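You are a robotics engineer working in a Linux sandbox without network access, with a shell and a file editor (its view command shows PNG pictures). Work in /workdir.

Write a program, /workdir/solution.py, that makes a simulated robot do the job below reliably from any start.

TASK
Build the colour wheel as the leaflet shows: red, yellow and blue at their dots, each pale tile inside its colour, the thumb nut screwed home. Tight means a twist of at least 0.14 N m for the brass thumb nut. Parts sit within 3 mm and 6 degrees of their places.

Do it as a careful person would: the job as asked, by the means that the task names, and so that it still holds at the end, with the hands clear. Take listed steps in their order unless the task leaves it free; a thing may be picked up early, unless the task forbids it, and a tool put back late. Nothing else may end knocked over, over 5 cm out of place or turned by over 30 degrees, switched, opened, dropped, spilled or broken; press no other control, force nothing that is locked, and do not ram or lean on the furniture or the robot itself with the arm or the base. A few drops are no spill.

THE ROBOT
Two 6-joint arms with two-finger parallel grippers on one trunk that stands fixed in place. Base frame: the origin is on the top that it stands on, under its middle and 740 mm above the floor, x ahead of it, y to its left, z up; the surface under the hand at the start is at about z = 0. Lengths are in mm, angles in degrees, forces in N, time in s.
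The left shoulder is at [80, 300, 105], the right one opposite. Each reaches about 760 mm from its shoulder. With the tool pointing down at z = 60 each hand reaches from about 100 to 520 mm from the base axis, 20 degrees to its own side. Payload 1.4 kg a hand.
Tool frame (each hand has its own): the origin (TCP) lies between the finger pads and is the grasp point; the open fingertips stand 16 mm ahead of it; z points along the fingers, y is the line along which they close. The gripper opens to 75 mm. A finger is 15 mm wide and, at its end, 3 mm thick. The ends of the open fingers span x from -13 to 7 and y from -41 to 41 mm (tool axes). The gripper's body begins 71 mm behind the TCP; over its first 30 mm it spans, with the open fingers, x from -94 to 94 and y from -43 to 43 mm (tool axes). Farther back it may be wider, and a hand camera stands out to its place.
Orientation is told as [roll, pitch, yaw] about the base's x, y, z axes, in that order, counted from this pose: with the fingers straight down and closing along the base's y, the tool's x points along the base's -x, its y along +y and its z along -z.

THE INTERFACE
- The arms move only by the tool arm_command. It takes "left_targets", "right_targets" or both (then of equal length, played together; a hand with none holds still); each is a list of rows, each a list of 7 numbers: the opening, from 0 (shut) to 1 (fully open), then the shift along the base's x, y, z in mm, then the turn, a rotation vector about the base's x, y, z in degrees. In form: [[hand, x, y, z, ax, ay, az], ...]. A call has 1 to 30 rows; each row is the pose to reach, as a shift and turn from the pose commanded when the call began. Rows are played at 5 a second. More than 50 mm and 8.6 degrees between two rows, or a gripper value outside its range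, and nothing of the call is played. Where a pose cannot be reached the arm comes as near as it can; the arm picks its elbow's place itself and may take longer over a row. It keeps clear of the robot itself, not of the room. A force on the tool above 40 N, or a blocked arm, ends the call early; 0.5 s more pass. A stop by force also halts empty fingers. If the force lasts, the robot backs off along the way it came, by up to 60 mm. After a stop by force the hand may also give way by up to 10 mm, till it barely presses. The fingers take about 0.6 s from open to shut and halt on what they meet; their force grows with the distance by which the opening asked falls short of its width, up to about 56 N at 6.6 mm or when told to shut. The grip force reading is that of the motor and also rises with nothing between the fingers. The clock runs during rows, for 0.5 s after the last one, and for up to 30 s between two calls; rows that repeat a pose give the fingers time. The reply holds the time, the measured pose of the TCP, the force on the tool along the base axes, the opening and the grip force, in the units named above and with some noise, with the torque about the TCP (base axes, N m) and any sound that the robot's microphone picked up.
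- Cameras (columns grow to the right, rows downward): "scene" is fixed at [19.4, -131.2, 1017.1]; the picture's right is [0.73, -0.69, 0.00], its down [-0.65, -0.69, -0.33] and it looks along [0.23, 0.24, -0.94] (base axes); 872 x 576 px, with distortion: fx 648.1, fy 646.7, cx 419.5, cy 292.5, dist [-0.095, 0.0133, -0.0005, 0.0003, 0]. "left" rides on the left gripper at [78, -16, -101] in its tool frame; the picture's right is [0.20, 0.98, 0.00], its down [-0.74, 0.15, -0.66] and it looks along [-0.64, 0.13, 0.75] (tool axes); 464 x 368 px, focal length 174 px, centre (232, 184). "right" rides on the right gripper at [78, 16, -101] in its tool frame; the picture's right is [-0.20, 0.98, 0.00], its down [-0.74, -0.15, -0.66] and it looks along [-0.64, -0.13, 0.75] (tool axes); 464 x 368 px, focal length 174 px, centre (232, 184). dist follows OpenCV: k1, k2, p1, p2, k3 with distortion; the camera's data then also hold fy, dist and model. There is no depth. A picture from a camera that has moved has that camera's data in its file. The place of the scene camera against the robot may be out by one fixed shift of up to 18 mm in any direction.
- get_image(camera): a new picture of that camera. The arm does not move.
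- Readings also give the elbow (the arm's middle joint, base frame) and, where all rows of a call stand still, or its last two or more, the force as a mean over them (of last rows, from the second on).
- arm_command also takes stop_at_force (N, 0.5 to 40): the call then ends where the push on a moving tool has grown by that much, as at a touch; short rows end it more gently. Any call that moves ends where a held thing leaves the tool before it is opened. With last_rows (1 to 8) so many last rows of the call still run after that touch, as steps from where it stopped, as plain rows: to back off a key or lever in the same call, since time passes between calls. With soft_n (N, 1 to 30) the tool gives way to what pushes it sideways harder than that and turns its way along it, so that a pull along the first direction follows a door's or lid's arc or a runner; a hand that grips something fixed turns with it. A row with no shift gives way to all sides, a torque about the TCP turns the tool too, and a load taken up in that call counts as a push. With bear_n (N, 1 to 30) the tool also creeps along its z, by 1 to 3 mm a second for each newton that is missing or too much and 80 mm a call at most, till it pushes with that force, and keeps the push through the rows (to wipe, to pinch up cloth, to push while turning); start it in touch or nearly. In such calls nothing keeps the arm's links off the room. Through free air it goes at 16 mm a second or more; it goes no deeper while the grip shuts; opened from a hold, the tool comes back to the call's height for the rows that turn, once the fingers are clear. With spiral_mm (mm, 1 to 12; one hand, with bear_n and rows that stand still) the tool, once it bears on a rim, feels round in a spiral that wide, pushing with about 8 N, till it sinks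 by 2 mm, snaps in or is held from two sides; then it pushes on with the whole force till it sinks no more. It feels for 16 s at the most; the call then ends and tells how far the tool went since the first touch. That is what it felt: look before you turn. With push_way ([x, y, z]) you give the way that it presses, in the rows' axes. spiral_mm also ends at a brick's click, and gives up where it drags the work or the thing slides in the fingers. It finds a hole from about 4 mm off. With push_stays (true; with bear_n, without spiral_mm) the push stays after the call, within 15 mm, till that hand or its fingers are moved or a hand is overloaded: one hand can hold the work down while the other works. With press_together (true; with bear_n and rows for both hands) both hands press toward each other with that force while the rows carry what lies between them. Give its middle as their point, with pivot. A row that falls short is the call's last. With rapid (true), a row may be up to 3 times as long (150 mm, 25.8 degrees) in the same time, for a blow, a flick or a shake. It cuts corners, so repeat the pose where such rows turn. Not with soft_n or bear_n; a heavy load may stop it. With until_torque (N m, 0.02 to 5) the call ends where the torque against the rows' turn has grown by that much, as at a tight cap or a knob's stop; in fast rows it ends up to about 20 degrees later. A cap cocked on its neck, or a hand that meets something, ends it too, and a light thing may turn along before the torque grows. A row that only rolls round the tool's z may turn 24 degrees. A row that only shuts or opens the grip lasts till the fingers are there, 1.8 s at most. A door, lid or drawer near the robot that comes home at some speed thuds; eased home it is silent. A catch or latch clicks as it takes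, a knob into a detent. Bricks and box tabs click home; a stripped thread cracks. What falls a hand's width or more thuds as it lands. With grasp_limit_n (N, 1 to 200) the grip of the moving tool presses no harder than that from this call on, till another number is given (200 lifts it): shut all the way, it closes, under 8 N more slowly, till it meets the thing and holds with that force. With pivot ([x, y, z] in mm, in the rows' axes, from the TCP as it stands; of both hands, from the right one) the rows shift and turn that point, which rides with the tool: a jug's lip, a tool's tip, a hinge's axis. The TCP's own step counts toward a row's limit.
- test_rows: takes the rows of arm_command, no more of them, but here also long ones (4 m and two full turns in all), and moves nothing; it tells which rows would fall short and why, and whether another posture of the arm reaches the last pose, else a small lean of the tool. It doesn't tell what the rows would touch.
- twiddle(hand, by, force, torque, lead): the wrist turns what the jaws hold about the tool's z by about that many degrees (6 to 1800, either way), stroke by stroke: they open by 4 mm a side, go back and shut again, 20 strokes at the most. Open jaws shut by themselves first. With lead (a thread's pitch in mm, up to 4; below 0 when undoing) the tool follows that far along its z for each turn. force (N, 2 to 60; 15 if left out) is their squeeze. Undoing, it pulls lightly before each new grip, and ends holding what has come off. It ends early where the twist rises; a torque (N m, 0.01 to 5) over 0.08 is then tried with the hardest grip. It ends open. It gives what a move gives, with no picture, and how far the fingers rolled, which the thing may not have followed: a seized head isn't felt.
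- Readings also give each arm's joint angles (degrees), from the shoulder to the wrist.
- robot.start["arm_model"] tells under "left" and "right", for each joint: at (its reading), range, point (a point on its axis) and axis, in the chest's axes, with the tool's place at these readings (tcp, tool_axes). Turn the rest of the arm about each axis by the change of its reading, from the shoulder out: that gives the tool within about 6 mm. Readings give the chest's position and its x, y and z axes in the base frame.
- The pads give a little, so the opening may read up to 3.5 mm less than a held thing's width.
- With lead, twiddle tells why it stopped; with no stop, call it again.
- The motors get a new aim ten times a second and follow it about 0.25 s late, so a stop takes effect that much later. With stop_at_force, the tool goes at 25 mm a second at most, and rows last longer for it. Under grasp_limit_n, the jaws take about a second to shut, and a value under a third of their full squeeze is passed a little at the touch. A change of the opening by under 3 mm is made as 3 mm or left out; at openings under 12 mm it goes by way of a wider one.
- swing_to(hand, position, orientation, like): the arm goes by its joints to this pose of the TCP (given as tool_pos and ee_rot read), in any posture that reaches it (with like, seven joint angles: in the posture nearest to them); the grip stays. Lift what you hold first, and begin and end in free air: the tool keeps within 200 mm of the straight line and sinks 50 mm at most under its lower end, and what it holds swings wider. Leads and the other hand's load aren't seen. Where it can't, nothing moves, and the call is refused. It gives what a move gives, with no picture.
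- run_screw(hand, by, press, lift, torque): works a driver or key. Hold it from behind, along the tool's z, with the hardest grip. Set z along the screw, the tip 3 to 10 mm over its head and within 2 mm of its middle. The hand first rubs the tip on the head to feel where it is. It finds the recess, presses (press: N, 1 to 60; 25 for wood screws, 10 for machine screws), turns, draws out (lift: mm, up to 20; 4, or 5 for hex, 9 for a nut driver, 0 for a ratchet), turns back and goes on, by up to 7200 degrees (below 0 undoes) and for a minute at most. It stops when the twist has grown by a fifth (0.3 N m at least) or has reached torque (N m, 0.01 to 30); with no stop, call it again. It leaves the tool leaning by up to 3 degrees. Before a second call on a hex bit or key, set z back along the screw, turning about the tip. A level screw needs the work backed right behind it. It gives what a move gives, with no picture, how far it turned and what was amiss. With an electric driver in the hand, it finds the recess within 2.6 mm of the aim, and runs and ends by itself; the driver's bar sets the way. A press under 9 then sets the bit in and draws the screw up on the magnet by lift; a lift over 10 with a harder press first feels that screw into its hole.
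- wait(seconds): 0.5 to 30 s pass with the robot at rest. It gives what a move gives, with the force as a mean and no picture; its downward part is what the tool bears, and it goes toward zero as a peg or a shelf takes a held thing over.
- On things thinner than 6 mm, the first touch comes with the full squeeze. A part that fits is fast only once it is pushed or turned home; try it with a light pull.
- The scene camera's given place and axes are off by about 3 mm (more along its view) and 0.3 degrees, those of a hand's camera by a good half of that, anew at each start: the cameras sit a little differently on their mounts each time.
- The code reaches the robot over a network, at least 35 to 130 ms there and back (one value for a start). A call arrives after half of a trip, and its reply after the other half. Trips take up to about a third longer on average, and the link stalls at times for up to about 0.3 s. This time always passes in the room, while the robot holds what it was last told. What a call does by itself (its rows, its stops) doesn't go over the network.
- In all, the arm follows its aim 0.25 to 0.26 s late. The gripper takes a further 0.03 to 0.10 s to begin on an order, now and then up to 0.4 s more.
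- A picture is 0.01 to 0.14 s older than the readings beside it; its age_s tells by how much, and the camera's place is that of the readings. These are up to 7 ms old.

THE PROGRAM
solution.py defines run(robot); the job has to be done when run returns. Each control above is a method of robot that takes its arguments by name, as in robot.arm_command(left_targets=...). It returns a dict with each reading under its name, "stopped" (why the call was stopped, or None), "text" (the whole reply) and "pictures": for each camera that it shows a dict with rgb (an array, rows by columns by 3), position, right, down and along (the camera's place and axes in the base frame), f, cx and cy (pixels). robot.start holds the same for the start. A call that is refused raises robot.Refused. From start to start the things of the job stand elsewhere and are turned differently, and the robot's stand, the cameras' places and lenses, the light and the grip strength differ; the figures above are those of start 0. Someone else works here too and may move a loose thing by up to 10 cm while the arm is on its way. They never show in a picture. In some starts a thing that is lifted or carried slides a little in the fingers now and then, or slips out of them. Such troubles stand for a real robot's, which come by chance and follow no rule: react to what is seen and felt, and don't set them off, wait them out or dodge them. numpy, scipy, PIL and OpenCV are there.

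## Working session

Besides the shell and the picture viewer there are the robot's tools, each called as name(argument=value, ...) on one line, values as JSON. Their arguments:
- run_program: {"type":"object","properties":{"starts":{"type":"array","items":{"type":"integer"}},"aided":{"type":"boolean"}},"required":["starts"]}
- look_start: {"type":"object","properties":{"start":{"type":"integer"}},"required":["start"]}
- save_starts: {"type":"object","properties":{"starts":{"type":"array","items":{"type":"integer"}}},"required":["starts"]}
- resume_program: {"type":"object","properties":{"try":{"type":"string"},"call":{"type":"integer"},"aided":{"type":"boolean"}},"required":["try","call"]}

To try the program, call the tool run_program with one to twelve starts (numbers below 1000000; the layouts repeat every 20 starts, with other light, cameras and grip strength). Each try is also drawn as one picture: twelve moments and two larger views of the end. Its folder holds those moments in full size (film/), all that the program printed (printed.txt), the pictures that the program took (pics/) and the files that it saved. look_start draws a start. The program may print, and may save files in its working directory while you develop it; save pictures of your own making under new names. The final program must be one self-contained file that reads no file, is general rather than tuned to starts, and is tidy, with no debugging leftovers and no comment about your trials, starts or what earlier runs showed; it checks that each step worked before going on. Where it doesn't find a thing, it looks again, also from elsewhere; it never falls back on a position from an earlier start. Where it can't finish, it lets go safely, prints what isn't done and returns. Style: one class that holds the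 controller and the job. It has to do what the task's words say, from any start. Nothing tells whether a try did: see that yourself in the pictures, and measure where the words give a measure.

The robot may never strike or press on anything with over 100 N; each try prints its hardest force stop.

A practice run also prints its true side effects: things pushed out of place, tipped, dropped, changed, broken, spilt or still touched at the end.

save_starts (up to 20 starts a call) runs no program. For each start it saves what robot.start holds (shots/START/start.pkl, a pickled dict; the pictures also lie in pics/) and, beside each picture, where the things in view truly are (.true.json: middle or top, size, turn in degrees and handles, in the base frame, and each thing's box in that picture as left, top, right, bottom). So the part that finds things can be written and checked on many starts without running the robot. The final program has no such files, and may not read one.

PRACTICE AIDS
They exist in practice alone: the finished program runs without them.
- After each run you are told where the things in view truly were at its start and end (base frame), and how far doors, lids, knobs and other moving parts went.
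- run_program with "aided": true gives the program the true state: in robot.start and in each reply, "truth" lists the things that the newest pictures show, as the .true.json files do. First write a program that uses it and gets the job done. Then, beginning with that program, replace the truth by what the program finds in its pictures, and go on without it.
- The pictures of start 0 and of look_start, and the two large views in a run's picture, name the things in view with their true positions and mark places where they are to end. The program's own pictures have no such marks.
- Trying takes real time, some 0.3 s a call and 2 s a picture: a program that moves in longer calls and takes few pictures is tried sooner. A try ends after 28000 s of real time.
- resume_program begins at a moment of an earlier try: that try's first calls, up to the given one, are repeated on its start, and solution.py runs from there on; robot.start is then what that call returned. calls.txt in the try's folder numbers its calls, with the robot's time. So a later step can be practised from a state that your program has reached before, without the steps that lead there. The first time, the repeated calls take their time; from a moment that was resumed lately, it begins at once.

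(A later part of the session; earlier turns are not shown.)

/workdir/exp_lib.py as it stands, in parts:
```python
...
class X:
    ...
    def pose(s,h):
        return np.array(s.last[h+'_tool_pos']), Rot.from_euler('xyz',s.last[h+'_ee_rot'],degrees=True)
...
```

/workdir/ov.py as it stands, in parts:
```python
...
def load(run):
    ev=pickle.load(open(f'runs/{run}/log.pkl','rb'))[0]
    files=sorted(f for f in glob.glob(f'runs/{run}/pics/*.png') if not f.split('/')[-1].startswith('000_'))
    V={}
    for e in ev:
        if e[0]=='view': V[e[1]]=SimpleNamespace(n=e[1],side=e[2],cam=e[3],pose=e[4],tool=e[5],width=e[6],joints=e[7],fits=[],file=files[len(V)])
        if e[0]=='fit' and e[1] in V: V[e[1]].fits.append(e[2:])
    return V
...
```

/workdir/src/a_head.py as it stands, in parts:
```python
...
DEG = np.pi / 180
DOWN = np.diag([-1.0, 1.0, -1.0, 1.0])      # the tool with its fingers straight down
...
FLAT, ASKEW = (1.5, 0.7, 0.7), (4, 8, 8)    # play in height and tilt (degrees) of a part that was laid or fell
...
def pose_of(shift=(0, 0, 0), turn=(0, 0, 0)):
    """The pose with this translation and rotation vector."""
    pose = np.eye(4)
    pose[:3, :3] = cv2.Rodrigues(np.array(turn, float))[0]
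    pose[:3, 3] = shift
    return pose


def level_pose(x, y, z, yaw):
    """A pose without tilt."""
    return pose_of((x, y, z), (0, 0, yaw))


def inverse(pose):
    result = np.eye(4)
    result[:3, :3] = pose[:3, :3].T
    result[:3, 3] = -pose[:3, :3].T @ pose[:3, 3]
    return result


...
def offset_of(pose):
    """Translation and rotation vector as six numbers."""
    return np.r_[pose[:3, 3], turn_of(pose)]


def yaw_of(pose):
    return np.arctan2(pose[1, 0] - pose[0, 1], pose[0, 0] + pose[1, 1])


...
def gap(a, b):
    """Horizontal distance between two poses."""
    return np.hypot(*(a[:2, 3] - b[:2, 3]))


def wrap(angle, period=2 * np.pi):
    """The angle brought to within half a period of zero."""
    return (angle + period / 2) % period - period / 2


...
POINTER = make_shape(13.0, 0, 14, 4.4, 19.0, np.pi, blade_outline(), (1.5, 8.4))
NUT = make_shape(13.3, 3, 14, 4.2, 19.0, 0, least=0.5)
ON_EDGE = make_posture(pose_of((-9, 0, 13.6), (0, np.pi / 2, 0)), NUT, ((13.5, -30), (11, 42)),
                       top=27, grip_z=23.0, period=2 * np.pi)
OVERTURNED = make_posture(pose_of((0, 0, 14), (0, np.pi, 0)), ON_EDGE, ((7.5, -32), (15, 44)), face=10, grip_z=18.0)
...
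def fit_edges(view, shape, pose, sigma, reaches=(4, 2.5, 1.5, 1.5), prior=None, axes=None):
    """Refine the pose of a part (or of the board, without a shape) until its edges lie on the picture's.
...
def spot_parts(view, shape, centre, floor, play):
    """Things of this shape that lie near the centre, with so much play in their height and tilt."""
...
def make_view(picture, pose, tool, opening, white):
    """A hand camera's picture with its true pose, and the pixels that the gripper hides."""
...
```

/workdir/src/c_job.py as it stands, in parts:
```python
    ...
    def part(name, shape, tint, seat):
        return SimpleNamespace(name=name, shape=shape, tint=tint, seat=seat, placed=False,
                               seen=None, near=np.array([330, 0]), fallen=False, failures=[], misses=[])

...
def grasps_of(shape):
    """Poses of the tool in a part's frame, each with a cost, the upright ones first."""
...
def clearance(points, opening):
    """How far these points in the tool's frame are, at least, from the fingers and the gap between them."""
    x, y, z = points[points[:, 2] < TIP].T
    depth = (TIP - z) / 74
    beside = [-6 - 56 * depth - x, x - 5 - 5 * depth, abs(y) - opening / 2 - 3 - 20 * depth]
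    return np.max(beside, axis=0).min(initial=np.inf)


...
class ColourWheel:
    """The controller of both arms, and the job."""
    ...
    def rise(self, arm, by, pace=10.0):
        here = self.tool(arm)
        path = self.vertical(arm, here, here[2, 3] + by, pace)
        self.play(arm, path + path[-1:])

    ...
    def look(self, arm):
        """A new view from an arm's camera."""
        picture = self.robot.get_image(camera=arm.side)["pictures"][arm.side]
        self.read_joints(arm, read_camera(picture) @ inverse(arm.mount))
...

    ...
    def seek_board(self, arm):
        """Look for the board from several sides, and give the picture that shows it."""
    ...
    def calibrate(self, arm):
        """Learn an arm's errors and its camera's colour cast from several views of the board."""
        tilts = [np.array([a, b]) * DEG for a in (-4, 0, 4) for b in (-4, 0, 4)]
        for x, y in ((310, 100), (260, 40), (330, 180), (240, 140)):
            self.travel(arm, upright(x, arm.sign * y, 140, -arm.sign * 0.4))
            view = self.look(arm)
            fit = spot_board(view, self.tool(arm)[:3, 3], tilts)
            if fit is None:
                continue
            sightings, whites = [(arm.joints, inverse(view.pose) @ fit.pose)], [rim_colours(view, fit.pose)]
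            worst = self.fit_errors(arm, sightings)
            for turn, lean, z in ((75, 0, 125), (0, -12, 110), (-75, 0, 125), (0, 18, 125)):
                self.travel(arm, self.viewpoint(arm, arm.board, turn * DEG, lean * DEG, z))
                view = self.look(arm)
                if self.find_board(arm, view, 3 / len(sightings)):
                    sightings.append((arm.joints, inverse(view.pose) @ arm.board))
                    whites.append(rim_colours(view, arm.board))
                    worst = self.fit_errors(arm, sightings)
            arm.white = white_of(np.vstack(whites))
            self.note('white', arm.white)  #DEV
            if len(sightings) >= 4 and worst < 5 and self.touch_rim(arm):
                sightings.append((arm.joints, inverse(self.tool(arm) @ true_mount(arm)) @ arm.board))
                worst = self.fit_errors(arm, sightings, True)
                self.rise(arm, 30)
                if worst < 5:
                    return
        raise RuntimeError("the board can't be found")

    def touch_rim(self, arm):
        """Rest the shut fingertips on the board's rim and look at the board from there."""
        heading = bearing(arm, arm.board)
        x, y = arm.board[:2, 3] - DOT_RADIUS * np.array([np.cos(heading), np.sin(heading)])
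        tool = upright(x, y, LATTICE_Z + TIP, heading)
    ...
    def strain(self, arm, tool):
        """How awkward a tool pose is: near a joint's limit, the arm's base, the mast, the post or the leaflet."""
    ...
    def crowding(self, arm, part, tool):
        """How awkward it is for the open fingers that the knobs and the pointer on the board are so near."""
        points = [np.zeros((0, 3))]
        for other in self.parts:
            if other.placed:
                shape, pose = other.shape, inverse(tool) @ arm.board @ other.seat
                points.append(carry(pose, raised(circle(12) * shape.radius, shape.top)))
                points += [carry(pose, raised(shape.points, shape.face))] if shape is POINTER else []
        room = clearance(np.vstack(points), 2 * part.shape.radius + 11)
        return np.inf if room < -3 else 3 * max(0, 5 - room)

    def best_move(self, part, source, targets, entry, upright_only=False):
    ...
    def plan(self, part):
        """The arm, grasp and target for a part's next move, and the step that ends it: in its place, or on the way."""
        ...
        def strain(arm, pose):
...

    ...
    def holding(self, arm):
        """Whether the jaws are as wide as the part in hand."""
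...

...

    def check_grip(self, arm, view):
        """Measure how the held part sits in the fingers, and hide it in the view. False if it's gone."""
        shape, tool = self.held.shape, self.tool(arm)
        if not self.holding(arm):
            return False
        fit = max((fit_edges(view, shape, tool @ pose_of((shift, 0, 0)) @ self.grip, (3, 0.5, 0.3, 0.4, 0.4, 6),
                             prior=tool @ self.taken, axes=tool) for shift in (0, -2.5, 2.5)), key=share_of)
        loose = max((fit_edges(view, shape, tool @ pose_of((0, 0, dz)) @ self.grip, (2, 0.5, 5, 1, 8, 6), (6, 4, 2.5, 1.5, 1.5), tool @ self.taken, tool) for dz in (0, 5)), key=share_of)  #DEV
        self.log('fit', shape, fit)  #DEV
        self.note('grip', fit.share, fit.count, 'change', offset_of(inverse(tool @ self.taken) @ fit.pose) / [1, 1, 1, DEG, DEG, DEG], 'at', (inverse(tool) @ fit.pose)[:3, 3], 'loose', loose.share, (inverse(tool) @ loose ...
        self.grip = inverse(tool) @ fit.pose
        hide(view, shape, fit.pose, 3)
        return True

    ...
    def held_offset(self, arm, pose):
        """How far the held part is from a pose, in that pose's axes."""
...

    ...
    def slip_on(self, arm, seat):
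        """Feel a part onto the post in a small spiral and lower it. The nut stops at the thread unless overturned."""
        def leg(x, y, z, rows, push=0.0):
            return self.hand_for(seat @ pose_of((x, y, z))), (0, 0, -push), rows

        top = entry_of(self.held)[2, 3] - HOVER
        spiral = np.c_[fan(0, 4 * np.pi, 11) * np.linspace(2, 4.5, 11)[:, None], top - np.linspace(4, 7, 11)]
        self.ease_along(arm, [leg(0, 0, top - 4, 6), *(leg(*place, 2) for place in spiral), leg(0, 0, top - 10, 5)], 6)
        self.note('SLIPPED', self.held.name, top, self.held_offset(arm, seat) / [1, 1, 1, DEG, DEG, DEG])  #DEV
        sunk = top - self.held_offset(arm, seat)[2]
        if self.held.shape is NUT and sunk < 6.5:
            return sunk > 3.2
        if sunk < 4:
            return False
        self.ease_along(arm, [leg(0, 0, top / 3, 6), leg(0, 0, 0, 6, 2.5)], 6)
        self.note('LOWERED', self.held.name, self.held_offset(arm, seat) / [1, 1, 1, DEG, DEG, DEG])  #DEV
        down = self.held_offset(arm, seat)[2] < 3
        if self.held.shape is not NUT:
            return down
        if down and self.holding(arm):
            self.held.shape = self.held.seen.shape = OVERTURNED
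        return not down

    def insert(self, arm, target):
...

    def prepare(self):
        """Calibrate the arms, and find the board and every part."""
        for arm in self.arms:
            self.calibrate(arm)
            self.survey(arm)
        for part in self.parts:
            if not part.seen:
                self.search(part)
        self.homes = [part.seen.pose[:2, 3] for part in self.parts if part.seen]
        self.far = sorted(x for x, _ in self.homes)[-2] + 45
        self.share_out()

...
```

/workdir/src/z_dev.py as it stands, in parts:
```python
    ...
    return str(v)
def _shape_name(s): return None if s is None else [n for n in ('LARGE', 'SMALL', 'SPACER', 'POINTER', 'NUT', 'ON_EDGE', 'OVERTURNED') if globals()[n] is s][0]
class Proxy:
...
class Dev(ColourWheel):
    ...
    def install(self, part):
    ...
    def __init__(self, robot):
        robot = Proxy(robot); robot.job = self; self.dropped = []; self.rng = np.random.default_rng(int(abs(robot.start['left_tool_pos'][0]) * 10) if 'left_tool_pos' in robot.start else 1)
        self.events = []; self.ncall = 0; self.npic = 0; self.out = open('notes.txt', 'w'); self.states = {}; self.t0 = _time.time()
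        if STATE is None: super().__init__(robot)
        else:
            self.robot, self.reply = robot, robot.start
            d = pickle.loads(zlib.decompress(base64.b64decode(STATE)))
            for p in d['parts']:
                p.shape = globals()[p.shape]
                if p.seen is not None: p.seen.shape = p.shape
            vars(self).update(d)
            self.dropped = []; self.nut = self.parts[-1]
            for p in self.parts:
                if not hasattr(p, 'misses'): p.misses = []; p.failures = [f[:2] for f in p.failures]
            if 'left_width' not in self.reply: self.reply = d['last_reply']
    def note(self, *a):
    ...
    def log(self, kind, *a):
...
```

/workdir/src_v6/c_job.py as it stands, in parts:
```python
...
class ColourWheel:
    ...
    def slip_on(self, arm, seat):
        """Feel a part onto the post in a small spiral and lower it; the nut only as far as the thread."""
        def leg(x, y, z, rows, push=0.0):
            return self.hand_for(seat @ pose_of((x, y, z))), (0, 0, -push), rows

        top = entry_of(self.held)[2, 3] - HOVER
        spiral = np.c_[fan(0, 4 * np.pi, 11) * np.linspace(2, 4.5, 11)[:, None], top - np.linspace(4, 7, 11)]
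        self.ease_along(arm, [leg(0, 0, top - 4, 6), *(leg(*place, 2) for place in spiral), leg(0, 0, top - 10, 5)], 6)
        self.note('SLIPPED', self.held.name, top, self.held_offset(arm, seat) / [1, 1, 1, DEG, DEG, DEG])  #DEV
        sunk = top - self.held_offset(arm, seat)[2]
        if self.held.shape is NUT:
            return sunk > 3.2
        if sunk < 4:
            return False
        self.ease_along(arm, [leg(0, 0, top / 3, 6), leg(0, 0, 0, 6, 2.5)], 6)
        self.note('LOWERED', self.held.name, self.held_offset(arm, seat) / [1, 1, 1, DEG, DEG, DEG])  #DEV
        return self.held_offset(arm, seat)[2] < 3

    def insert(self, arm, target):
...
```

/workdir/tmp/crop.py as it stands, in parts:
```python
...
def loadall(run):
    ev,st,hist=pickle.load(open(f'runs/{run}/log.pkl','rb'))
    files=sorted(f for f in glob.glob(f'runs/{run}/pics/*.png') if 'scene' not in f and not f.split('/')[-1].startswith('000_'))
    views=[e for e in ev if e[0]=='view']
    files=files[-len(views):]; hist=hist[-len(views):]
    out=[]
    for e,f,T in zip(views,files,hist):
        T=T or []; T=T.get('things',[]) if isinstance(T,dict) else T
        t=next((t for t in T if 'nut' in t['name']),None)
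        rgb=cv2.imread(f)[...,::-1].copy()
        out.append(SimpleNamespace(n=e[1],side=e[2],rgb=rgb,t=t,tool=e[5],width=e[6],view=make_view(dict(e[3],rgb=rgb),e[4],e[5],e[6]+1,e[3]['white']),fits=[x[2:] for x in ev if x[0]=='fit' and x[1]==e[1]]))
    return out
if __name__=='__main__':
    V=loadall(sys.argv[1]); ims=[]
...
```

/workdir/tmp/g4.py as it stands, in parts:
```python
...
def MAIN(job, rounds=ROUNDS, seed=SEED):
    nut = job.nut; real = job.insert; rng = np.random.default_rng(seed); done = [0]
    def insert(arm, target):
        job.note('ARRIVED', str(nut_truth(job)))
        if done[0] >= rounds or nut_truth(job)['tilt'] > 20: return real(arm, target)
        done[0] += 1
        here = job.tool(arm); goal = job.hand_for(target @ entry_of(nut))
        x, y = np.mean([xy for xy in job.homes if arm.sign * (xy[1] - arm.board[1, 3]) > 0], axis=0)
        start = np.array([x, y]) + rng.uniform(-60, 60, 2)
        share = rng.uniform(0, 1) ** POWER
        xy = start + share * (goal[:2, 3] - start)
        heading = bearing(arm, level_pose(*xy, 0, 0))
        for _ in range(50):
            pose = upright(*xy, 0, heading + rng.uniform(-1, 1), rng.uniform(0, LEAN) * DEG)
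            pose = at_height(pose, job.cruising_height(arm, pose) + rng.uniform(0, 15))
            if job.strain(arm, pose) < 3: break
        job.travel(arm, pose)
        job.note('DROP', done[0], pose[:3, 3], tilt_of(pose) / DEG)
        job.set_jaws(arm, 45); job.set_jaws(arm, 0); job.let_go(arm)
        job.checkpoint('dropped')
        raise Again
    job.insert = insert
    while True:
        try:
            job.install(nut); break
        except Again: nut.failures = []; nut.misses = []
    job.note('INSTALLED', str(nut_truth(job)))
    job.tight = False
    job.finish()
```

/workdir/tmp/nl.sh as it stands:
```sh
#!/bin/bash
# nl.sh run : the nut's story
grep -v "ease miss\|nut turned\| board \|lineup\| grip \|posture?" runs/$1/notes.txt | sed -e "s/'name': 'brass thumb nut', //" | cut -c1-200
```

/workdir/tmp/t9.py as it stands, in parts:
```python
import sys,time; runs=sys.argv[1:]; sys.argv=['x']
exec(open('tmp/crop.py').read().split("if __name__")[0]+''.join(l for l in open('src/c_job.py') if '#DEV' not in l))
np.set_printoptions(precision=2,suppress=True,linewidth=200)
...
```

View /workdir/tmp/a.png

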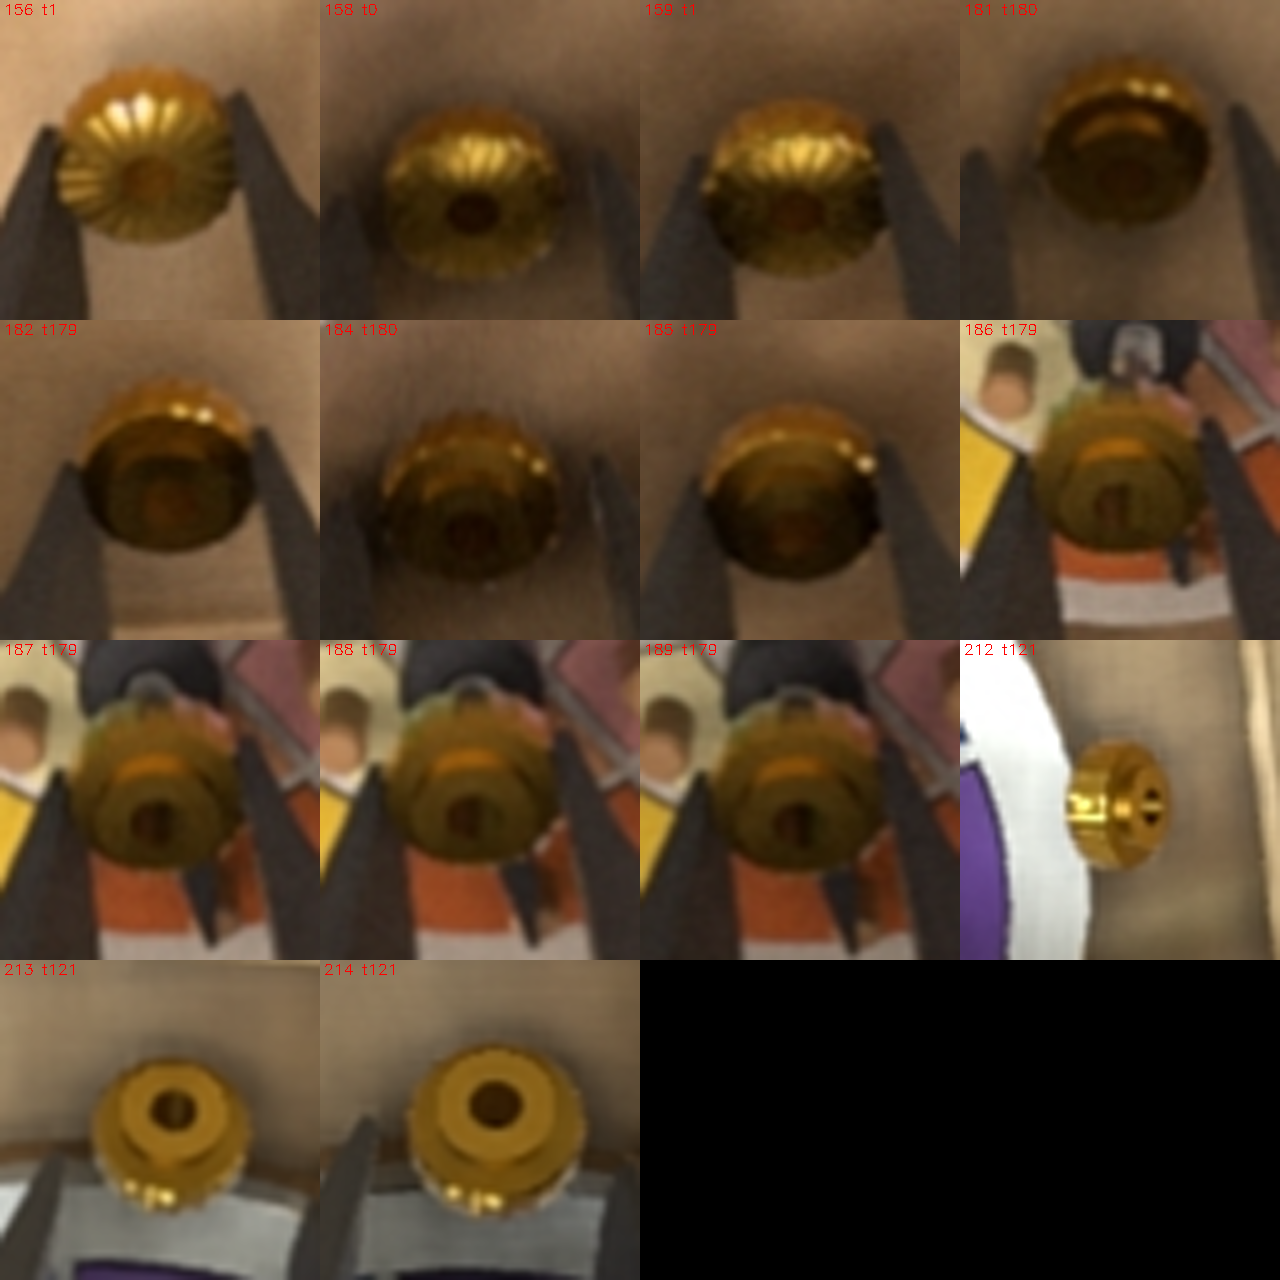

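```bash
cd /workdir && cat > tmp/t10.py <<'EOF'
import sys,pickle,glob
exec(open('tmp/crop.py').read().split("if __name__")[0])
def inhand(v,shape,pose):
    tool=v.tool
    return max((fit_edges(v.view, shape, tool @ pose_of((s,0,0)) @ inverse(tool) @ pose, (3, 0.5, 0.3, 0.4, 0.4, 6), prior=pose, axes=tool) for s in (0,-2.5,2.5)), key=share_of)
def loadn(run):
    L=pickle.load(open(f'runs/{run}/log.pkl','rb')); ev=L[0]; hist=L[2] if len(L)>2 else None
    files=sorted(f for f in glob.glob(f'runs/{run}/pics/*.png') if 'scene' not in f and not f.split('/')[-1].startswith('000_'))
    views=[e for e in ev if e[0]=='view']; files=files[-len(views):]
    hist=hist[-len(views):] if hist else [None]*len(views)
    for e,f,T in zip(views,files,hist):
        fits=[x[2:] for x in ev if x[0]=='fit' and x[1]==e[1] and x[2] in('NUT','OVERTURNED')]
        if not fits or not 24<e[6]<29: continue
        T=T or []; T=T.get('things',[]) if isinstance(T,dict) else T
        t=next((t for t in T if 'nut' in t['name']),None)
        rgb=cv2.imread(f)[...,::-1].copy()
        yield SimpleNamespace(n=e[1],side=e[2],rgb=rgb,t=t,tool=e[5],width=e[6],view=make_view(dict(e[3],rgb=rgb),e[4],e[5],e[6]+1,e[3]['white']),fits=fits)
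for pre in sys.argv[1:]:
  for d in sorted(glob.glob('runs/'+pre+'*')):
    run=d[5:]; out=[]
    try:
        for v in loadn(run):
            a,b=(inhand(v,s,v.fits[0][1]).share for s in (NUT,OVERTURNED))
            out.append('%s%.2f/%.2f'%('' if v.t is None else 'O:' if v.t['tilt']>90 else 'U:',a,b))
    except Exception as e: out.append(repr(e))
    print(run,' '.join(out))
EOF
python3 tmp/t10.py 015 017 018 019 027 028 029 030 032; ls runs/026_start24014
```

```text
015_start60 0.85/0.42 0.88/0.47 0.96/0.37 0.96/0.42
015_start61 0.77/0.42 0.75/0.41 0.93/0.46
015_start62 0.67/0.49 0.59/0.36 0.70/0.39
015_start63 0.79/0.50 0.81/0.54 0.80/0.32
015_start64 0.80/0.51 0.91/0.41 0.96/0.50 0.89/0.49 0.93/0.56 0.89/0.60
015_start65 0.89/0.46 0.91/0.39 0.89/0.38
015_start66 0.87/0.58 0.89/0.45 0.89/0.46 0.81/0.47
015_start67 0.82/0.48 0.76/0.40 0.92/0.39 0.88/0.42 0.90/0.43
015_start68 0.89/0.46 0.76/0.41 0.74/0.35
015_start69 0.80/0.48 0.87/0.43 0.87/0.41
015_start72 0.92/0.41 0.87/0.53 0.87/0.47 0.91/0.49
015_start77 0.75/0.53 0.69/0.45 0.73/0.39 0.83/0.38 0.73/0.32
017_start100 FileNotFoundError(2, 'No such file or directory')
017_start104 FileNotFoundError(2, 'No such file or directory')
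017_start107 FileNotFoundError(2, 'No such file or directory')
017_start110 FileNotFoundError(2, 'No such file or directory')
017_start111 FileNotFoundError(2, 'No such file or directory')
017_start112 FileNotFoundError(2, 'No such file or directory')
017_start113 FileNotFoundError(2, 'No such file or directory')
017_start114 FileNotFoundError(2, 'No such file or directory')
017_start115 FileNotFoundError(2, 'No such file or directory')
017_start116 FileNotFoundError(2, 'No such file or directory')
017_start118 FileNotFoundError(2, 'No such file or directory')
017_start119 FileNotFoundError(2, 'No such file or directory')
018_start10015 FileNotFoundError(2, 'No such file or directory')
018_start1007 FileNotFoundError(2, 'No such file or directory')
018_start11004 FileNotFoundError(2, 'No such file or directory')
018_start12000 FileNotFoundError(2, 'No such file or directory')
018_start2017 FileNotFoundError(2, 'No such file or directory')
018_start3001 FileNotFoundError(2, 'No such file or directory')
018_start4002 FileNotFoundError(2, 'No such file or directory')
018_start5003 FileNotFoundError(2, 'No such file or directory')
018_start6005 FileNotFoundError(2, 'No such file or directory')
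018_start7006 FileNotFoundError(2, 'No such file or directory')
018_start8008 FileNotFoundError(2, 'No such file or directory')
018_start9009 FileNotFoundError(2, 'No such file or directory')
019_start12000 U:0.78/0.51 U:0.77/0.52 U:0.77/0.41 U:0.81/0.38
019_start3001 U:0.94/0.54 U:0.83/0.38 U:0.88/0.36
027_start3001 U:0.68/0.58 U:0.71/0.51 U:0.78/0.67 U:0.81/0.55 U:0.74/0.52 U:0.87/0.65
028_start3001 
029_start3001 U:0.85/0.53 U:0.79/0.58 O:0.82/0.86
030_start3001 O:0.94/0.89 U:0.78/0.47 U:0.84/0.41 U:0.78/0.37
032_start3001 U:0.89/0.53 O:0.38/0.64 O:1.00/0.89 U:0.90/0.42 O:0.47/0.58 O:0.95/0.88 U:0.88/0.42 U:0.68/0.41 U:0.81/0.37 O:0.39/0.62 O:0.92/0.87 U:0.78/0.42 O:0.39/0.63 O:0.46/0.67 O:0.48/0.69 O:0.50/0.74 O:0.43/0.68 O:0.44/0.76 O:0.56/0.66 O:0.92/0.83 U:0.89/0.54 O:0.63/0.84 O:0.92/0.83 U:0.87/0.51 U:0.84/0.49 U:0.82/0.51
calls.txt
film
film.png
pics
printed.txt
solution.py
```

```bash
cd /workdir && grep -h "SLIPPED thumb" runs/01[2-9]*/notes.txt runs/02*/notes.txt runs/03*/notes.txt 2>/dev/null | awk '{gsub(/[\[\]]/,""); print $7-$10}' | sort -n | tr '\n' ' '; echo
python3 - <<'EOF'
p='/workdir/src/c_job.py'; s=open(p).read()
def rep(a,b):
    global s
    assert s.count(a)==1,a
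    s=s.replace(a,b)
rep('''            self.rise(arm, 30)
            if self.check_grip(arm, self.look(arm)):
                return True
''','''            self.rise(arm, 30)
            view = self.look(arm)
            if part is self.nut and shape is not ON_EDGE and view.pose[2, 2] > -0.9:    # its boss shows aslant
                self.note('SIDES', [self.fit_held(arm, view, s).share for s in (NUT, OVERTURNED)], _shape_name(shape))  #DEV
                part.shape = max(NUT, OVERTURNED, key=lambda side: self.fit_held(arm, view, side).share)
                part.seen.shape = part.shape
            if self.check_grip(arm, view):
                return True
''')
rep('''    def check_grip(self, arm, view):
''','''    def fit_held(self, arm, view, shape):
        """Fit a shape to what the fingers hold; that may have slid along the pads."""
        tool = self.tool(arm)
        return max((fit_edges(view, shape, tool @ pose_of((shift, 0, 0)) @ self.grip, (3, 0.5, 0.3, 0.4, 0.4, 6),
                              prior=tool @ self.taken, axes=tool) for shift in (0, -2.5, 2.5)), key=share_of)

    def check_grip(self, arm, view):
''')
rep('''        fit = max((fit_edges(view, shape, tool @ pose_of((shift, 0, 0)) @ self.grip, (3, 0.5, 0.3, 0.4, 0.4, 6),
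                             prior=tool @ self.taken, axes=tool) for shift in (0, -2.5, 2.5)), key=share_of)
        loose''','''        fit = self.fit_held(arm, view, shape)
        loose''')
rep('''        if self.held.shape is NUT and sunk < 6.5:
            return sunk > 3.2
''','''        if self.held.shape is NUT:
            return 3.2 < sunk < 8
''')
rep('''        down = self.held_offset(arm, seat)[2] < 3
        if self.held.shape is not NUT:
            return down
        if down and self.holding(arm):
            self.held.shape = self.held.seen.shape = OVERTURNED
        return not down
''','''        return self.held_offset(arm, seat)[2] < 3
''')
rep('''"""Feel a part onto the post in a small spiral and lower it. The nut stops at the thread unless overturned."""''','''"""Feel a part onto the post in a small spiral and lower it; the nut must stop at its thread."""''')
open(p,'w').write(s)
EOF
(echo "ROUNDS, SEED, POWER, LEAN = 6, 2, 0.5, 25"; cat tmp/g4.py) > tmp/m.py; python3 build.py dev tmp/m.py runs/019_start3001 328
```

```text
0.78 1.85 2.16 4.13 4.21 4.25 4.31 4.34 4.39 4.5 4.5 4.63 4.65 4.66 4.68 4.73 4.75 4.75 4.75 4.79 4.81 4.91 4.95 4.97 4.97 5.01 5.04 5.14 5.2 5.2 5.25 5.27 5.29 5.31 5.59 5.62 
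1650 lines
```

resume_program(try="019_start3001", call=328, aided=true)

```text
start 3001: the program ran to its end; ended at 797 s after 23 calls; force stops 0; side effects: none; picture: runs/033_start3001/film.png
truly, at the start (base frame, mm): colour wheel board middle [339.0, -5.0, 34.0], turned -91.0 degrees; large red tile middle [333.0, -225.0, 18.0], turned -77.0 degrees; large orange tile middle [442.0, 314.0, 18.0], turned -111.0 degrees; large yellow tile middle [264.0, 343.0, 18.0], turned 71.0 degrees; large green tile middle [235.0, -233.0, 18.0], turned -91.0 degrees; large blue tile middle [349.0, 325.0, 18.0], turned -85.0 degrees; large purple tile middle [433.0, -216.0, 18.0], turned 101.0 degrees; small pale red tile middle [238.0, 226.0, 18.0], turned -69.0 degrees; small pale orange tile middle [312.0, -321.0, 18.0], turned 10.0 degrees; small pale yellow tile middle [382.0, -313.0, 18.0], turned -165.0 degrees; small pale green tile middle [370.0, 208.0, 18.0], turned -119.0 degrees; small pale blue tile middle [242.0, -328.0, 18.0], turned -15.0 degrees; small pale purple tile middle [305.0, 214.0, 18.0], turned 61.0 degrees; wooden spacer middle [437.0, 192.0, 16.0], turned -99.0 degrees; black pointer middle [303.0, -380.0, 11.0], turned -85.0 degrees; brass thumb nut middle [447.0, -346.0, 11.0], turned 95.0 degrees
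truly, at the end (base frame, mm): colour wheel board middle [339.0, -5.0, 34.0], turned -91.0 degrees; large red tile middle [413.0, -8.0, 25.0], turned -91.0 degrees; large orange tile middle [374.0, -71.0, 25.0], turned -152.0 degrees; large yellow tile middle [300.0, -69.0, 25.0], turned 149.0 degrees; large green tile middle [264.0, -4.0, 25.0], turned 88.0 degrees; large blue tile middle [303.0, 60.0, 25.0], turned 28.0 degrees; large purple tile middle [377.0, 58.0, 25.0], turned -32.0 degrees; small pale red tile middle [376.0, -6.0, 25.0], turned -91.0 degrees; small pale orange tile middle [357.0, -38.0, 25.0], turned -151.0 degrees; small pale yellow tile middle [319.0, -37.0, 25.0], turned 148.0 degrees; small pale green tile middle [301.0, -5.0, 25.0], turned 89.0 degrees; small pale blue tile middle [321.0, 27.0, 25.0], turned 28.0 degrees; small pale purple tile middle [358.0, 26.0, 25.0], turned -32.0 degrees; wooden spacer middle [339.0, -5.0, 31.0], turned -104.0 degrees; black pointer middle [339.0, -5.0, 50.0], turned -134.0 degrees; brass thumb nut middle [338.0, -51.0, 28.0], turned -33.0 degrees
The thumb nut isn't in the fingers.
                                 ~~~~~~~~~^^^^^^
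  File "solution.py", line 1104, in plan
    return self.plan_turn(part)
           ~~~~~~~~~~~~~~^^^^^^
  File "solution.py", line 1139, in plan_turn
    raise RuntimeError("the thumb nut is out of reach")
RuntimeError: the thumb nut is out of reach

time 796.8 placed 14
```

```bash
cd /workdir && tmp/nl.sh 033_start3001 | grep -v "refit\|fallen?" | head -150
```

```text
 740.8 c328 p114 PLAN thumb nut right cost 0.33 yaw 90.00 lean 0.00 relay False [337.77 -4.57]
 760.3 c336 p116 shut 26.70 touched True z 2.16 seen 2.91 off [0.20 0.36 0.31]
 761.9 c338 p117 SIDES [0.81 0.51] NUT
 761.9 c338 p117 ARRIVED {'centre': [444.0, -346.0, 32.0], 'size': [28.0, 28.0, 14.0], 'yaw': 96.0, 'tilt': 1, 'foot_top_z': [24.0, 39.0]}
 768.1 c339 p117 DROP 1 [334.25 -33.90 119.93] 15.00
 770.7 c341 p117 LOST thumb nut 0.00 [340.16 -35.82 97.56]
 773.7 c343 p117 CHECKPOINT dropped
 773.7 c343 p117 SEARCH thumb nut
 796.8 c351 p121 EXAMINED OVERTURNED [337.84 -52.07 18.94] true dz 3.4 tilt 180 at [338.0, -51.0, 28.0] yaw -33.0
 796.8 c351 p121 Traceback (most recent call last):
  File "solution.py", line 1609, in run
    MAIN(job)
    ~~~~^^^^^
  File "solution.py", line 1646, in MAIN
    job.install(nut); break
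    ~~~~~~~~~~~^^^^^
  File "solution.py", line 1552, in install
    super().install(part)
    ~~~~~~~~~~~~~~~^^^^^^
  File "solution.py", line 1454, in install
    arm, grasp, target, deliver = self.plan(part)
                                  ~~~~~~~~~^^^^^^
  File "solution.py", line 1104, in plan
    return self.plan_turn(part)
           ~~~~~~~~~~~~~~^^^^^^
  File "solution.py", line 1139, in plan_turn
    raise RuntimeError("the thumb nut is out of reach")
RuntimeError: the thumb nut is out of reach

 796.8 c351 p121 END real 43.88
```

```bash
cd /workdir && grep "fallen?\|posture?" runs/033_start3001/notes.txt | cut -c1-150; python3 - <<'EOF'
import cv2,glob,numpy as np
fs=sorted(glob.glob('/workdir/runs/033_start3001/pics/*.png'))[-4:]
print(fs)
ims=[cv2.resize(cv2.imread(f)[:260],None,fx=1.5,fy=1.5,interpolation=cv2.INTER_CUBIC) for f in fs]
cv2.imwrite('/workdir/tmp/a.png',np.vstack([np.hstack(ims[:2]),np.hstack(ims[2:])]))
EOF
```

```text
 776.9 c345 p118   fallen? NUT 0.71 0.71 [337.28 -52.46 14.34] [-8.20 13.03 -0.06] 0.29
 776.9 c345 p118   fallen? NUT 0.69 0.69 [337.77 -52.25 21.11] [4.35 -10.57 -0.25] 0.20
 776.9 c345 p118   fallen? NUT 0.67 0.67 [336.22 -52.89 23.79] [3.73 -7.65 0.08] 0.22
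 776.9 c345 p118   fallen? ON_EDGE 0.63 0.63 [340.37 -51.24 8.99] [-6.15 0.13 -179.06] 0.42
 776.9 c345 p118   fallen? ON_EDGE 0.60 0.60 [337.58 -52.04 12.73] [-7.30 -4.33 -120.34] 0.20
 776.9 c345 p118   fallen? ON_EDGE 0.61 0.61 [339.14 -52.09 13.56] [-3.80 0.02 -178.05] 0.39
 776.9 c345 p118   fallen? OVERTURNED 0.79 0.79 [339.10 -51.38 17.58] [0.26 -0.94 0.00] 0.13
 776.9 c345 p118   fallen? OVERTURNED 0.77 0.77 [338.79 -51.55 18.60] [0.23 -1.00 0.00] 0.13
 776.9 c345 p118   fallen? OVERTURNED 0.77 0.77 [338.54 -51.75 19.50] [-0.03 -1.22 0.00] 0.12
 796.8 c351 p121   posture? NUT 0.61 0.58 [336.52 -52.55 20.57] [-2.52 1.55 -0.06] 0.39
 796.8 c351 p121   posture? ON_EDGE 0.65 0.63 [338.22 -50.60 22.51] [0.01 -2.29 5.50] 0.20
 796.8 c351 p121   posture? OVERTURNED 0.69 0.64 [336.88 -49.13 20.86] [5.21 0.76 -0.00] 0.28
 796.8 c351 p121   posture? NUT 0.71 0.68 [336.17 -51.53 19.52] [1.35 -2.23 0.03] 0.05
 796.8 c351 p121   posture? NUT 0.57 0.46 [353.70 -42.36 17.20] [1.49 10.31 -0.01] 12.30
 796.8 c351 p121   posture? ON_EDGE 0.61 0.57 [336.82 -52.05 14.09] [-5.03 -1.50 -157.19] 0.28
 796.8 c351 p121   posture? OVERTURNED 0.79 0.74 [337.84 -52.07 18.94] [2.25 -3.82 -0.01] 0.05
 796.8 c351 p121   posture? NUT 0.70 0.54 [334.87 -51.13 17.03] [-5.98 14.07 0.09] 0.01
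 796.8 c351 p121   posture? ON_EDGE 0.57 0.53 [335.99 -53.13 15.33] [-2.68 2.83 80.86] 0.01
 796.8 c351 p121   posture? OVERTURNED 0.72 0.71 [337.79 -49.58 17.99] [1.08 0.06 -0.00] 0.01
['/workdir/runs/033_start3001/pics/395_right.png', '/workdir/runs/033_start3001/pics/398_right.png', '/workdir/runs/033_start3001/pics/400_right.png', '/workdir/runs/033_start3001/pics/402_right.png']
```

View /workdir/tmp/a.png

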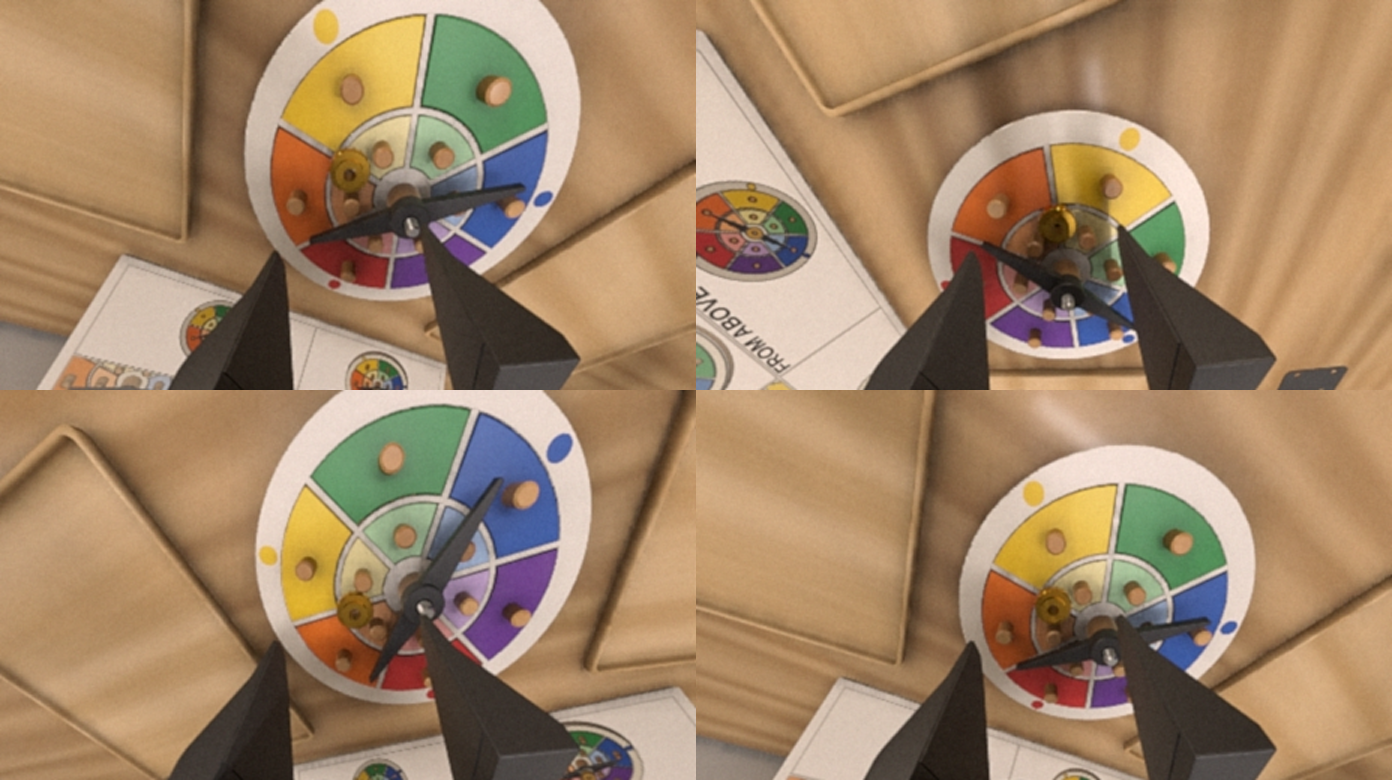

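```bash
cd /workdir && grep -H -A2 "left the tool" runs/*/notes.txt | cut -c1-220; grep -n "left the tool" runs/*/calls.txt | cut -c1-200
cat > tmp/st.py <<'EOF'
import sys,pickle
src=''.join(open(f'src/{n}.py').read() for n in ('a_head','b_arm','c_job'))
exec(src)
def _shape_name(s): return None if s is None else [n for n in ('LARGE', 'SMALL', 'SPACER', 'POINTER', 'NUT', 'ON_EDGE', 'OVERTURNED') if globals()[n] is s][0]
def tilt_of(pose): return np.arccos(np.clip(abs(pose[2, 2]), 0, 1))
np.set_printoptions(precision=2, suppress=True, linewidth=200)
def state(run,call):
    d=pickle.loads(pickle.load(open(f'runs/{run}/log.pkl','rb'))[1][call][1])
    job=ColourWheel.__new__(ColourWheel)
    for p in d['parts']:
        p.shape=globals()[p.shape]
        if p.seen is not None: p.seen.shape=p.shape
        if not hasattr(p,'misses'): p.misses=[]
    vars(job).update(d); job.nut=job.parts[-1]; job.note=lambda *a:None; job.log=lambda *a:None
    return job
EOF
cat > tmp/t11.py <<'EOF'
exec(open('tmp/st.py').read())
job=state('033_start3001',343); nut=job.nut; nut.shape=OVERTURNED
lying=level_pose(337.8,-52.1,18.9,0)
for arm in job.arms:
  for g,c in grasps_of(nut.shape):
    s=job.strain(arm,lying@g); k=job.crowding(arm,nut,lying@g)
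    if np.isfinite(s) or np.isfinite(k): print(arm.side,round(yaw_of(g@DOWN)/DEG),c,round(s,1),round(k,1))
EOF
python3 tmp/t11.py | head -70
```

```text
runs/010_start1/notes.txt: 939.6 c400 p111 STOPPED stopped in row 21 (right hand): the held thing left the tool; the commanded pose is now the measured one
runs/010_start1/notes.txt: 939.6 c400 p111 turned miss [18.57 -0.76 -5.73 -2.93 -2.29 60.30] w 0.00 5.50 F [-0.60 0.60 -0.60] T [0.01 -0.03 -0.02] ["right joints allow a turn about the tool's z of: [60.0, -170.0]", 'stop
runs/010_start1/notes.txt- 948.2 c403 p111 ease miss [-3.91 -0.40 -1.83 -0.86 -0.24 0.14] F [0.20 0.50 1.00]
runs/010_start1/notes.txt- 948.2 c404 p112 board 0.99 151 [338.67 -4.75 21.00] [0.33 -0.05 -0.91]
--
runs/011_start1/notes.txt:1013.5 c418 p114 STOPPED stopped in row 30 (right hand): the held thing left the tool; the commanded pose is now the measured one
runs/011_start1/notes.txt-1013.5 c418 p114 NUT turned False 99.55 0.00 [0.05 -0.08 0.01] [16.15 8.66 37.51]
runs/011_start1/notes.txt-1018.7 c421 p115 board 0.95 144 [338.76 -6.61 19.66] [-0.01 0.09 -1.73]
--
runs/013_start29/notes.txt: 919.9 c381 p138 STOPPED stopped in row 6 (left hand): the held thing left the tool; the commanded pose is now the measured one
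runs/013_start29/notes.txt- 919.9 c381 p138 ease miss [1.09 -2.79 -6.40 -0.46 -0.66 0.13] F [0.60 0.00 0.20]
runs/013_start29/notes.txt- 919.9 c382 p139 refit 0.74 81 [-1.17 0.08 1.17] z 17.60 tilt 3.26 [50.07 0.31 0.79 0.00] 0.13
--
runs/015_start64/notes.txt: 921.4 c412 p128 STOPPED stopped in row 5 (left hand): the held thing left the tool; the commanded pose is now the measured one
runs/015_start64/notes.txt- 921.4 c413 p129 LOST thumb nut 0.00 [207.56 -0.96 23.55]
runs/015_start64/notes.txt- 924.4 c415 p129 SEARCH thumb nut
--
runs/015_start64/notes.txt: 969.6 c432 p133 STOPPED stopped in row 5 (left hand): the held thing left the tool; the commanded pose is now the measured one
runs/015_start64/notes.txt- 969.6 c432 p133 LOST thumb nut 0.00 [206.31 4.17 51.11]
runs/015_start64/notes.txt- 972.5 c434 p133 SEARCH thumb nut
--
runs/027_start3001/notes.txt: 811.6 c365 p127 STOPPED stopped in row 5 (right hand): the held thing left the tool; the commanded pose is now the measured one
runs/027_start3001/notes.txt- 811.6 c366 p128 LOST thumb nut 0.00 [320.49 -275.48 32.54]
runs/027_start3001/notes.txt- 814.5 c368 p128 no pick
--
runs/032_start3001/notes.txt:1409.7 c627 p191 STOPPED stopped in row 5 (right hand): the held thing left the tool; the commanded pose is now the measured one
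runs/032_start3001/notes.txt-1409.7 c628 p192 LOST thumb nut 0.00 [178.39 18.47 25.61]
runs/032_start3001/notes.txt-1412.7 c630 p192 SEARCH thumb nut
left -165 0 0.8 inf
left -150 0 0.2 inf
left -135 0 0.2 inf
left -120 0 0.3 inf
left -105 0 0.4 inf
left -90 0 0.7 inf
left -75 0 1.2 inf
left -60 0 1.8 inf
left -45 0 1.8 inf
left -30 0 1.3 inf
left -15 0 0.8 inf
left 0 0 0.5 inf
left 15 0 0.3 inf
left 30 0 0.2 inf
left -165 1.5 3.1 inf
left -150 1.5 0.2 inf
left -135 1.5 0.2 inf
left -120 1.5 0.1 inf
left -105 1.5 0.1 inf
left -90 1.5 0.1 inf
left -75 1.5 0.1 inf
left -60 1.5 0.1 inf
left -45 1.5 0.1 inf
left -30 1.5 0.1 inf
left -15 1.5 0.1 inf
left 0 1.5 0.1 inf
left 15 1.5 0.1 inf
left 30 1.5 0.2 inf
left 60 1.5 0.5 inf
left -165 4.5 0.4 inf
left -150 4.5 0.1 inf
left -135 4.5 0.3 inf
left -120 4.5 1.9 inf
left 30 4.5 0.4 inf
left -150 6 0.5 inf
left -135 6 0.2 inf
left -120 6 0.1 inf
left -105 6 0.0 inf
left -90 6 0.0 inf
left -75 6 0.0 inf
left -60 6 0.0 inf
left -30 6 0.0 inf
left -15 6 0.0 inf
left 0 6 0.0 inf
left 15 6 0.1 inf
left 30 6 0.1 inf
left 45 6 0.4 inf
left 60 6 2.9 inf
left -150 12 2.5 inf
left -120 12 0.1 inf
left -105 12 0.0 inf
left -90 12 0.0 inf
left -75 12 0.0 inf
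left -30 12 0.0 inf
left -15 12 0.0 inf
left 0 12 0.0 inf
left 15 12 0.0 inf
left 30 12 0.1 inf
left 45 12 1.1 inf
right -75 0 1.0 inf
right -60 0 0.1 inf
right -45 0 0.1 inf
right -30 0 0.1 inf
right -15 0 0.1 inf
right 0 0 0.1 inf
right 15 0 0.1 inf
right 30 0 0.1 inf
right 150 0 0.2 inf
right -60 1.5 0.2 inf
right -45 1.5 0.1 inf
```

```bash
cd /workdir && python3 - <<'EOF'
p='/workdir/src/c_job.py'; s=open(p).read()
def rep(a,b):
    global s
    assert s.count(a)==1,a
    s=s.replace(a,b)
rep('''        room = clearance(np.vstack(points), 2 * part.shape.radius + 11)
        return np.inf if room < -3 else 3 * max(0, 5 - room)
''','''        return 3 * max(0, 5 - clearance(np.vstack(points), 2 * part.shape.radius + 11))
''')
rep('''        self.nut = self.parts[-1]
''','''        self.pointer, self.nut = self.parts[-2:]
''')
rep('''                return
            arm, grasp, target, deliver = self.plan(part)
''','''                return
            if part is self.nut and part.failures:
                self.straighten_pointer()
            arm, grasp, target, deliver = self.plan(part)
''')
rep('''    def prepare(self):
''','''    def straighten_pointer(self):
        """Put the pointer on anew if a mishap with the nut has knocked it round."""
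        arm = next(arm for arm in self.arms if not arm.parked)
        view = self.seek_board(arm)
        seat = arm.board @ self.pointer.seat
        for fit in spot_parts(view, POINTER, seat[:3, 3], seat[2, 3], FLAT)[:1]:
            self.note('POINTER', fit.worth, offset_of(inverse(seat) @ fit.pose)[:3], wrap(yaw_of(inverse(seat) @ fit.pose), np.pi) / DEG)  #DEV
            if gap(fit.pose, seat) < 5 and abs(wrap(yaw_of(inverse(seat) @ fit.pose), np.pi)) > 4 * DEG:
                self.pointer.seen, self.pointer.placed = fit, False
                self.install(self.pointer)

    def prepare(self):
''')
open(p,'w').write(s)
p='/workdir/src/z_dev.py'; s=open(p).read()
rep("self.nut = self.parts[-1]","self.pointer, self.nut = self.parts[-2:]")
open(p,'w').write(s)
p='/workdir/tmp/g4.py'; s=open(p).read()
rep("        job.note('ARRIVED'","        if job.held is not nut: return real(arm, target)\n        job.note('ARRIVED'")
rep("except Again: nut.failures = []; nut.misses = []","except Again: nut.failures = [('none', np.eye(4))]; nut.misses = []")
rep("    job.insert = insert\n","    job.insert = insert\n    if nut.fallen: nut.failures = [('none', np.eye(4))]\n")
open(p,'w').write(s)
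EOF
sed -i 's/job.nut=job.parts\[-1\]/job.pointer,job.nut=job.parts[-2:]/' tmp/st.py
(echo "ROUNDS, SEED, POWER, LEAN = 5, 3, 0.5, 25"; cat tmp/g4.py) > tmp/m.py; python3 build.py dev tmp/m.py runs/033_start3001 343
```

```text
1664 lines
```

resume_program(try="033_start3001", call=343, aided=true)

```text
start 3001: the program ran to its end; ended at 851 s after 31 calls; force stops 0; side effects: none; picture: runs/034_start3001/film.png
truly, at the start (base frame, mm): colour wheel board middle [339.0, -5.0, 34.0], turned -91.0 degrees; large red tile middle [333.0, -225.0, 18.0], turned -77.0 degrees; large orange tile middle [442.0, 314.0, 18.0], turned -111.0 degrees; large yellow tile middle [264.0, 343.0, 18.0], turned 71.0 degrees; large green tile middle [235.0, -233.0, 18.0], turned -91.0 degrees; large blue tile middle [349.0, 325.0, 18.0], turned -85.0 degrees; large purple tile middle [433.0, -216.0, 18.0], turned 101.0 degrees; small pale red tile middle [238.0, 226.0, 18.0], turned -69.0 degrees; small pale orange tile middle [312.0, -321.0, 18.0], turned 10.0 degrees; small pale yellow tile middle [382.0, -313.0, 18.0], turned -165.0 degrees; small pale green tile middle [370.0, 208.0, 18.0], turned -119.0 degrees; small pale blue tile middle [242.0, -328.0, 18.0], turned -15.0 degrees; small pale purple tile middle [305.0, 214.0, 18.0], turned 61.0 degrees; wooden spacer middle [437.0, 192.0, 16.0], turned -99.0 degrees; black pointer middle [303.0, -380.0, 11.0], turned -85.0 degrees; brass thumb nut middle [447.0, -346.0, 11.0], turned 95.0 degrees
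truly, at the end (base frame, mm): colour wheel board middle [338.0, -6.0, 34.0], turned -91.0 degrees; large red tile middle [413.0, -8.0, 25.0], turned -91.0 degrees; large orange tile middle [374.0, -71.0, 25.0], turned -152.0 degrees; large yellow tile middle [300.0, -70.0, 25.0], turned 149.0 degrees; large green tile middle [264.0, -4.0, 25.0], turned 88.0 degrees; large blue tile middle [303.0, 60.0, 25.0], turned 28.0 degrees; large purple tile middle [377.0, 58.0, 25.0], turned -32.0 degrees; small pale red tile middle [376.0, -6.0, 25.0], turned -91.0 degrees; small pale orange tile middle [357.0, -38.0, 25.0], turned -151.0 degrees; small pale yellow tile middle [318.0, -37.0, 25.0], turned 149.0 degrees; small pale green tile middle [301.0, -5.0, 25.0], turned 89.0 degrees; small pale blue tile middle [321.0, 27.0, 25.0], turned 28.0 degrees; small pale purple tile middle [358.0, 26.0, 25.0], turned -32.0 degrees; wooden spacer middle [338.0, -6.0, 31.0], turned -99.0 degrees; black pointer middle [338.0, -6.0, 50.0], turned 28.0 degrees; brass thumb nut middle [326.0, -58.0, 28.0], turned -62.0 degrees
^
  File "solution.py", line 1103, in plan
    return self.plan_turn(part)
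           ~~~~~~~~~~~~~~^^^^^^
  File "solution.py", line 1126, in plan_turn
    lying, spots = levelled(nut.seen.pose), {}
                            ^^^^^^^^^^^^^
AttributeError: 'NoneType' object has no attribute 'pose'

time 851.1 placed 14
```

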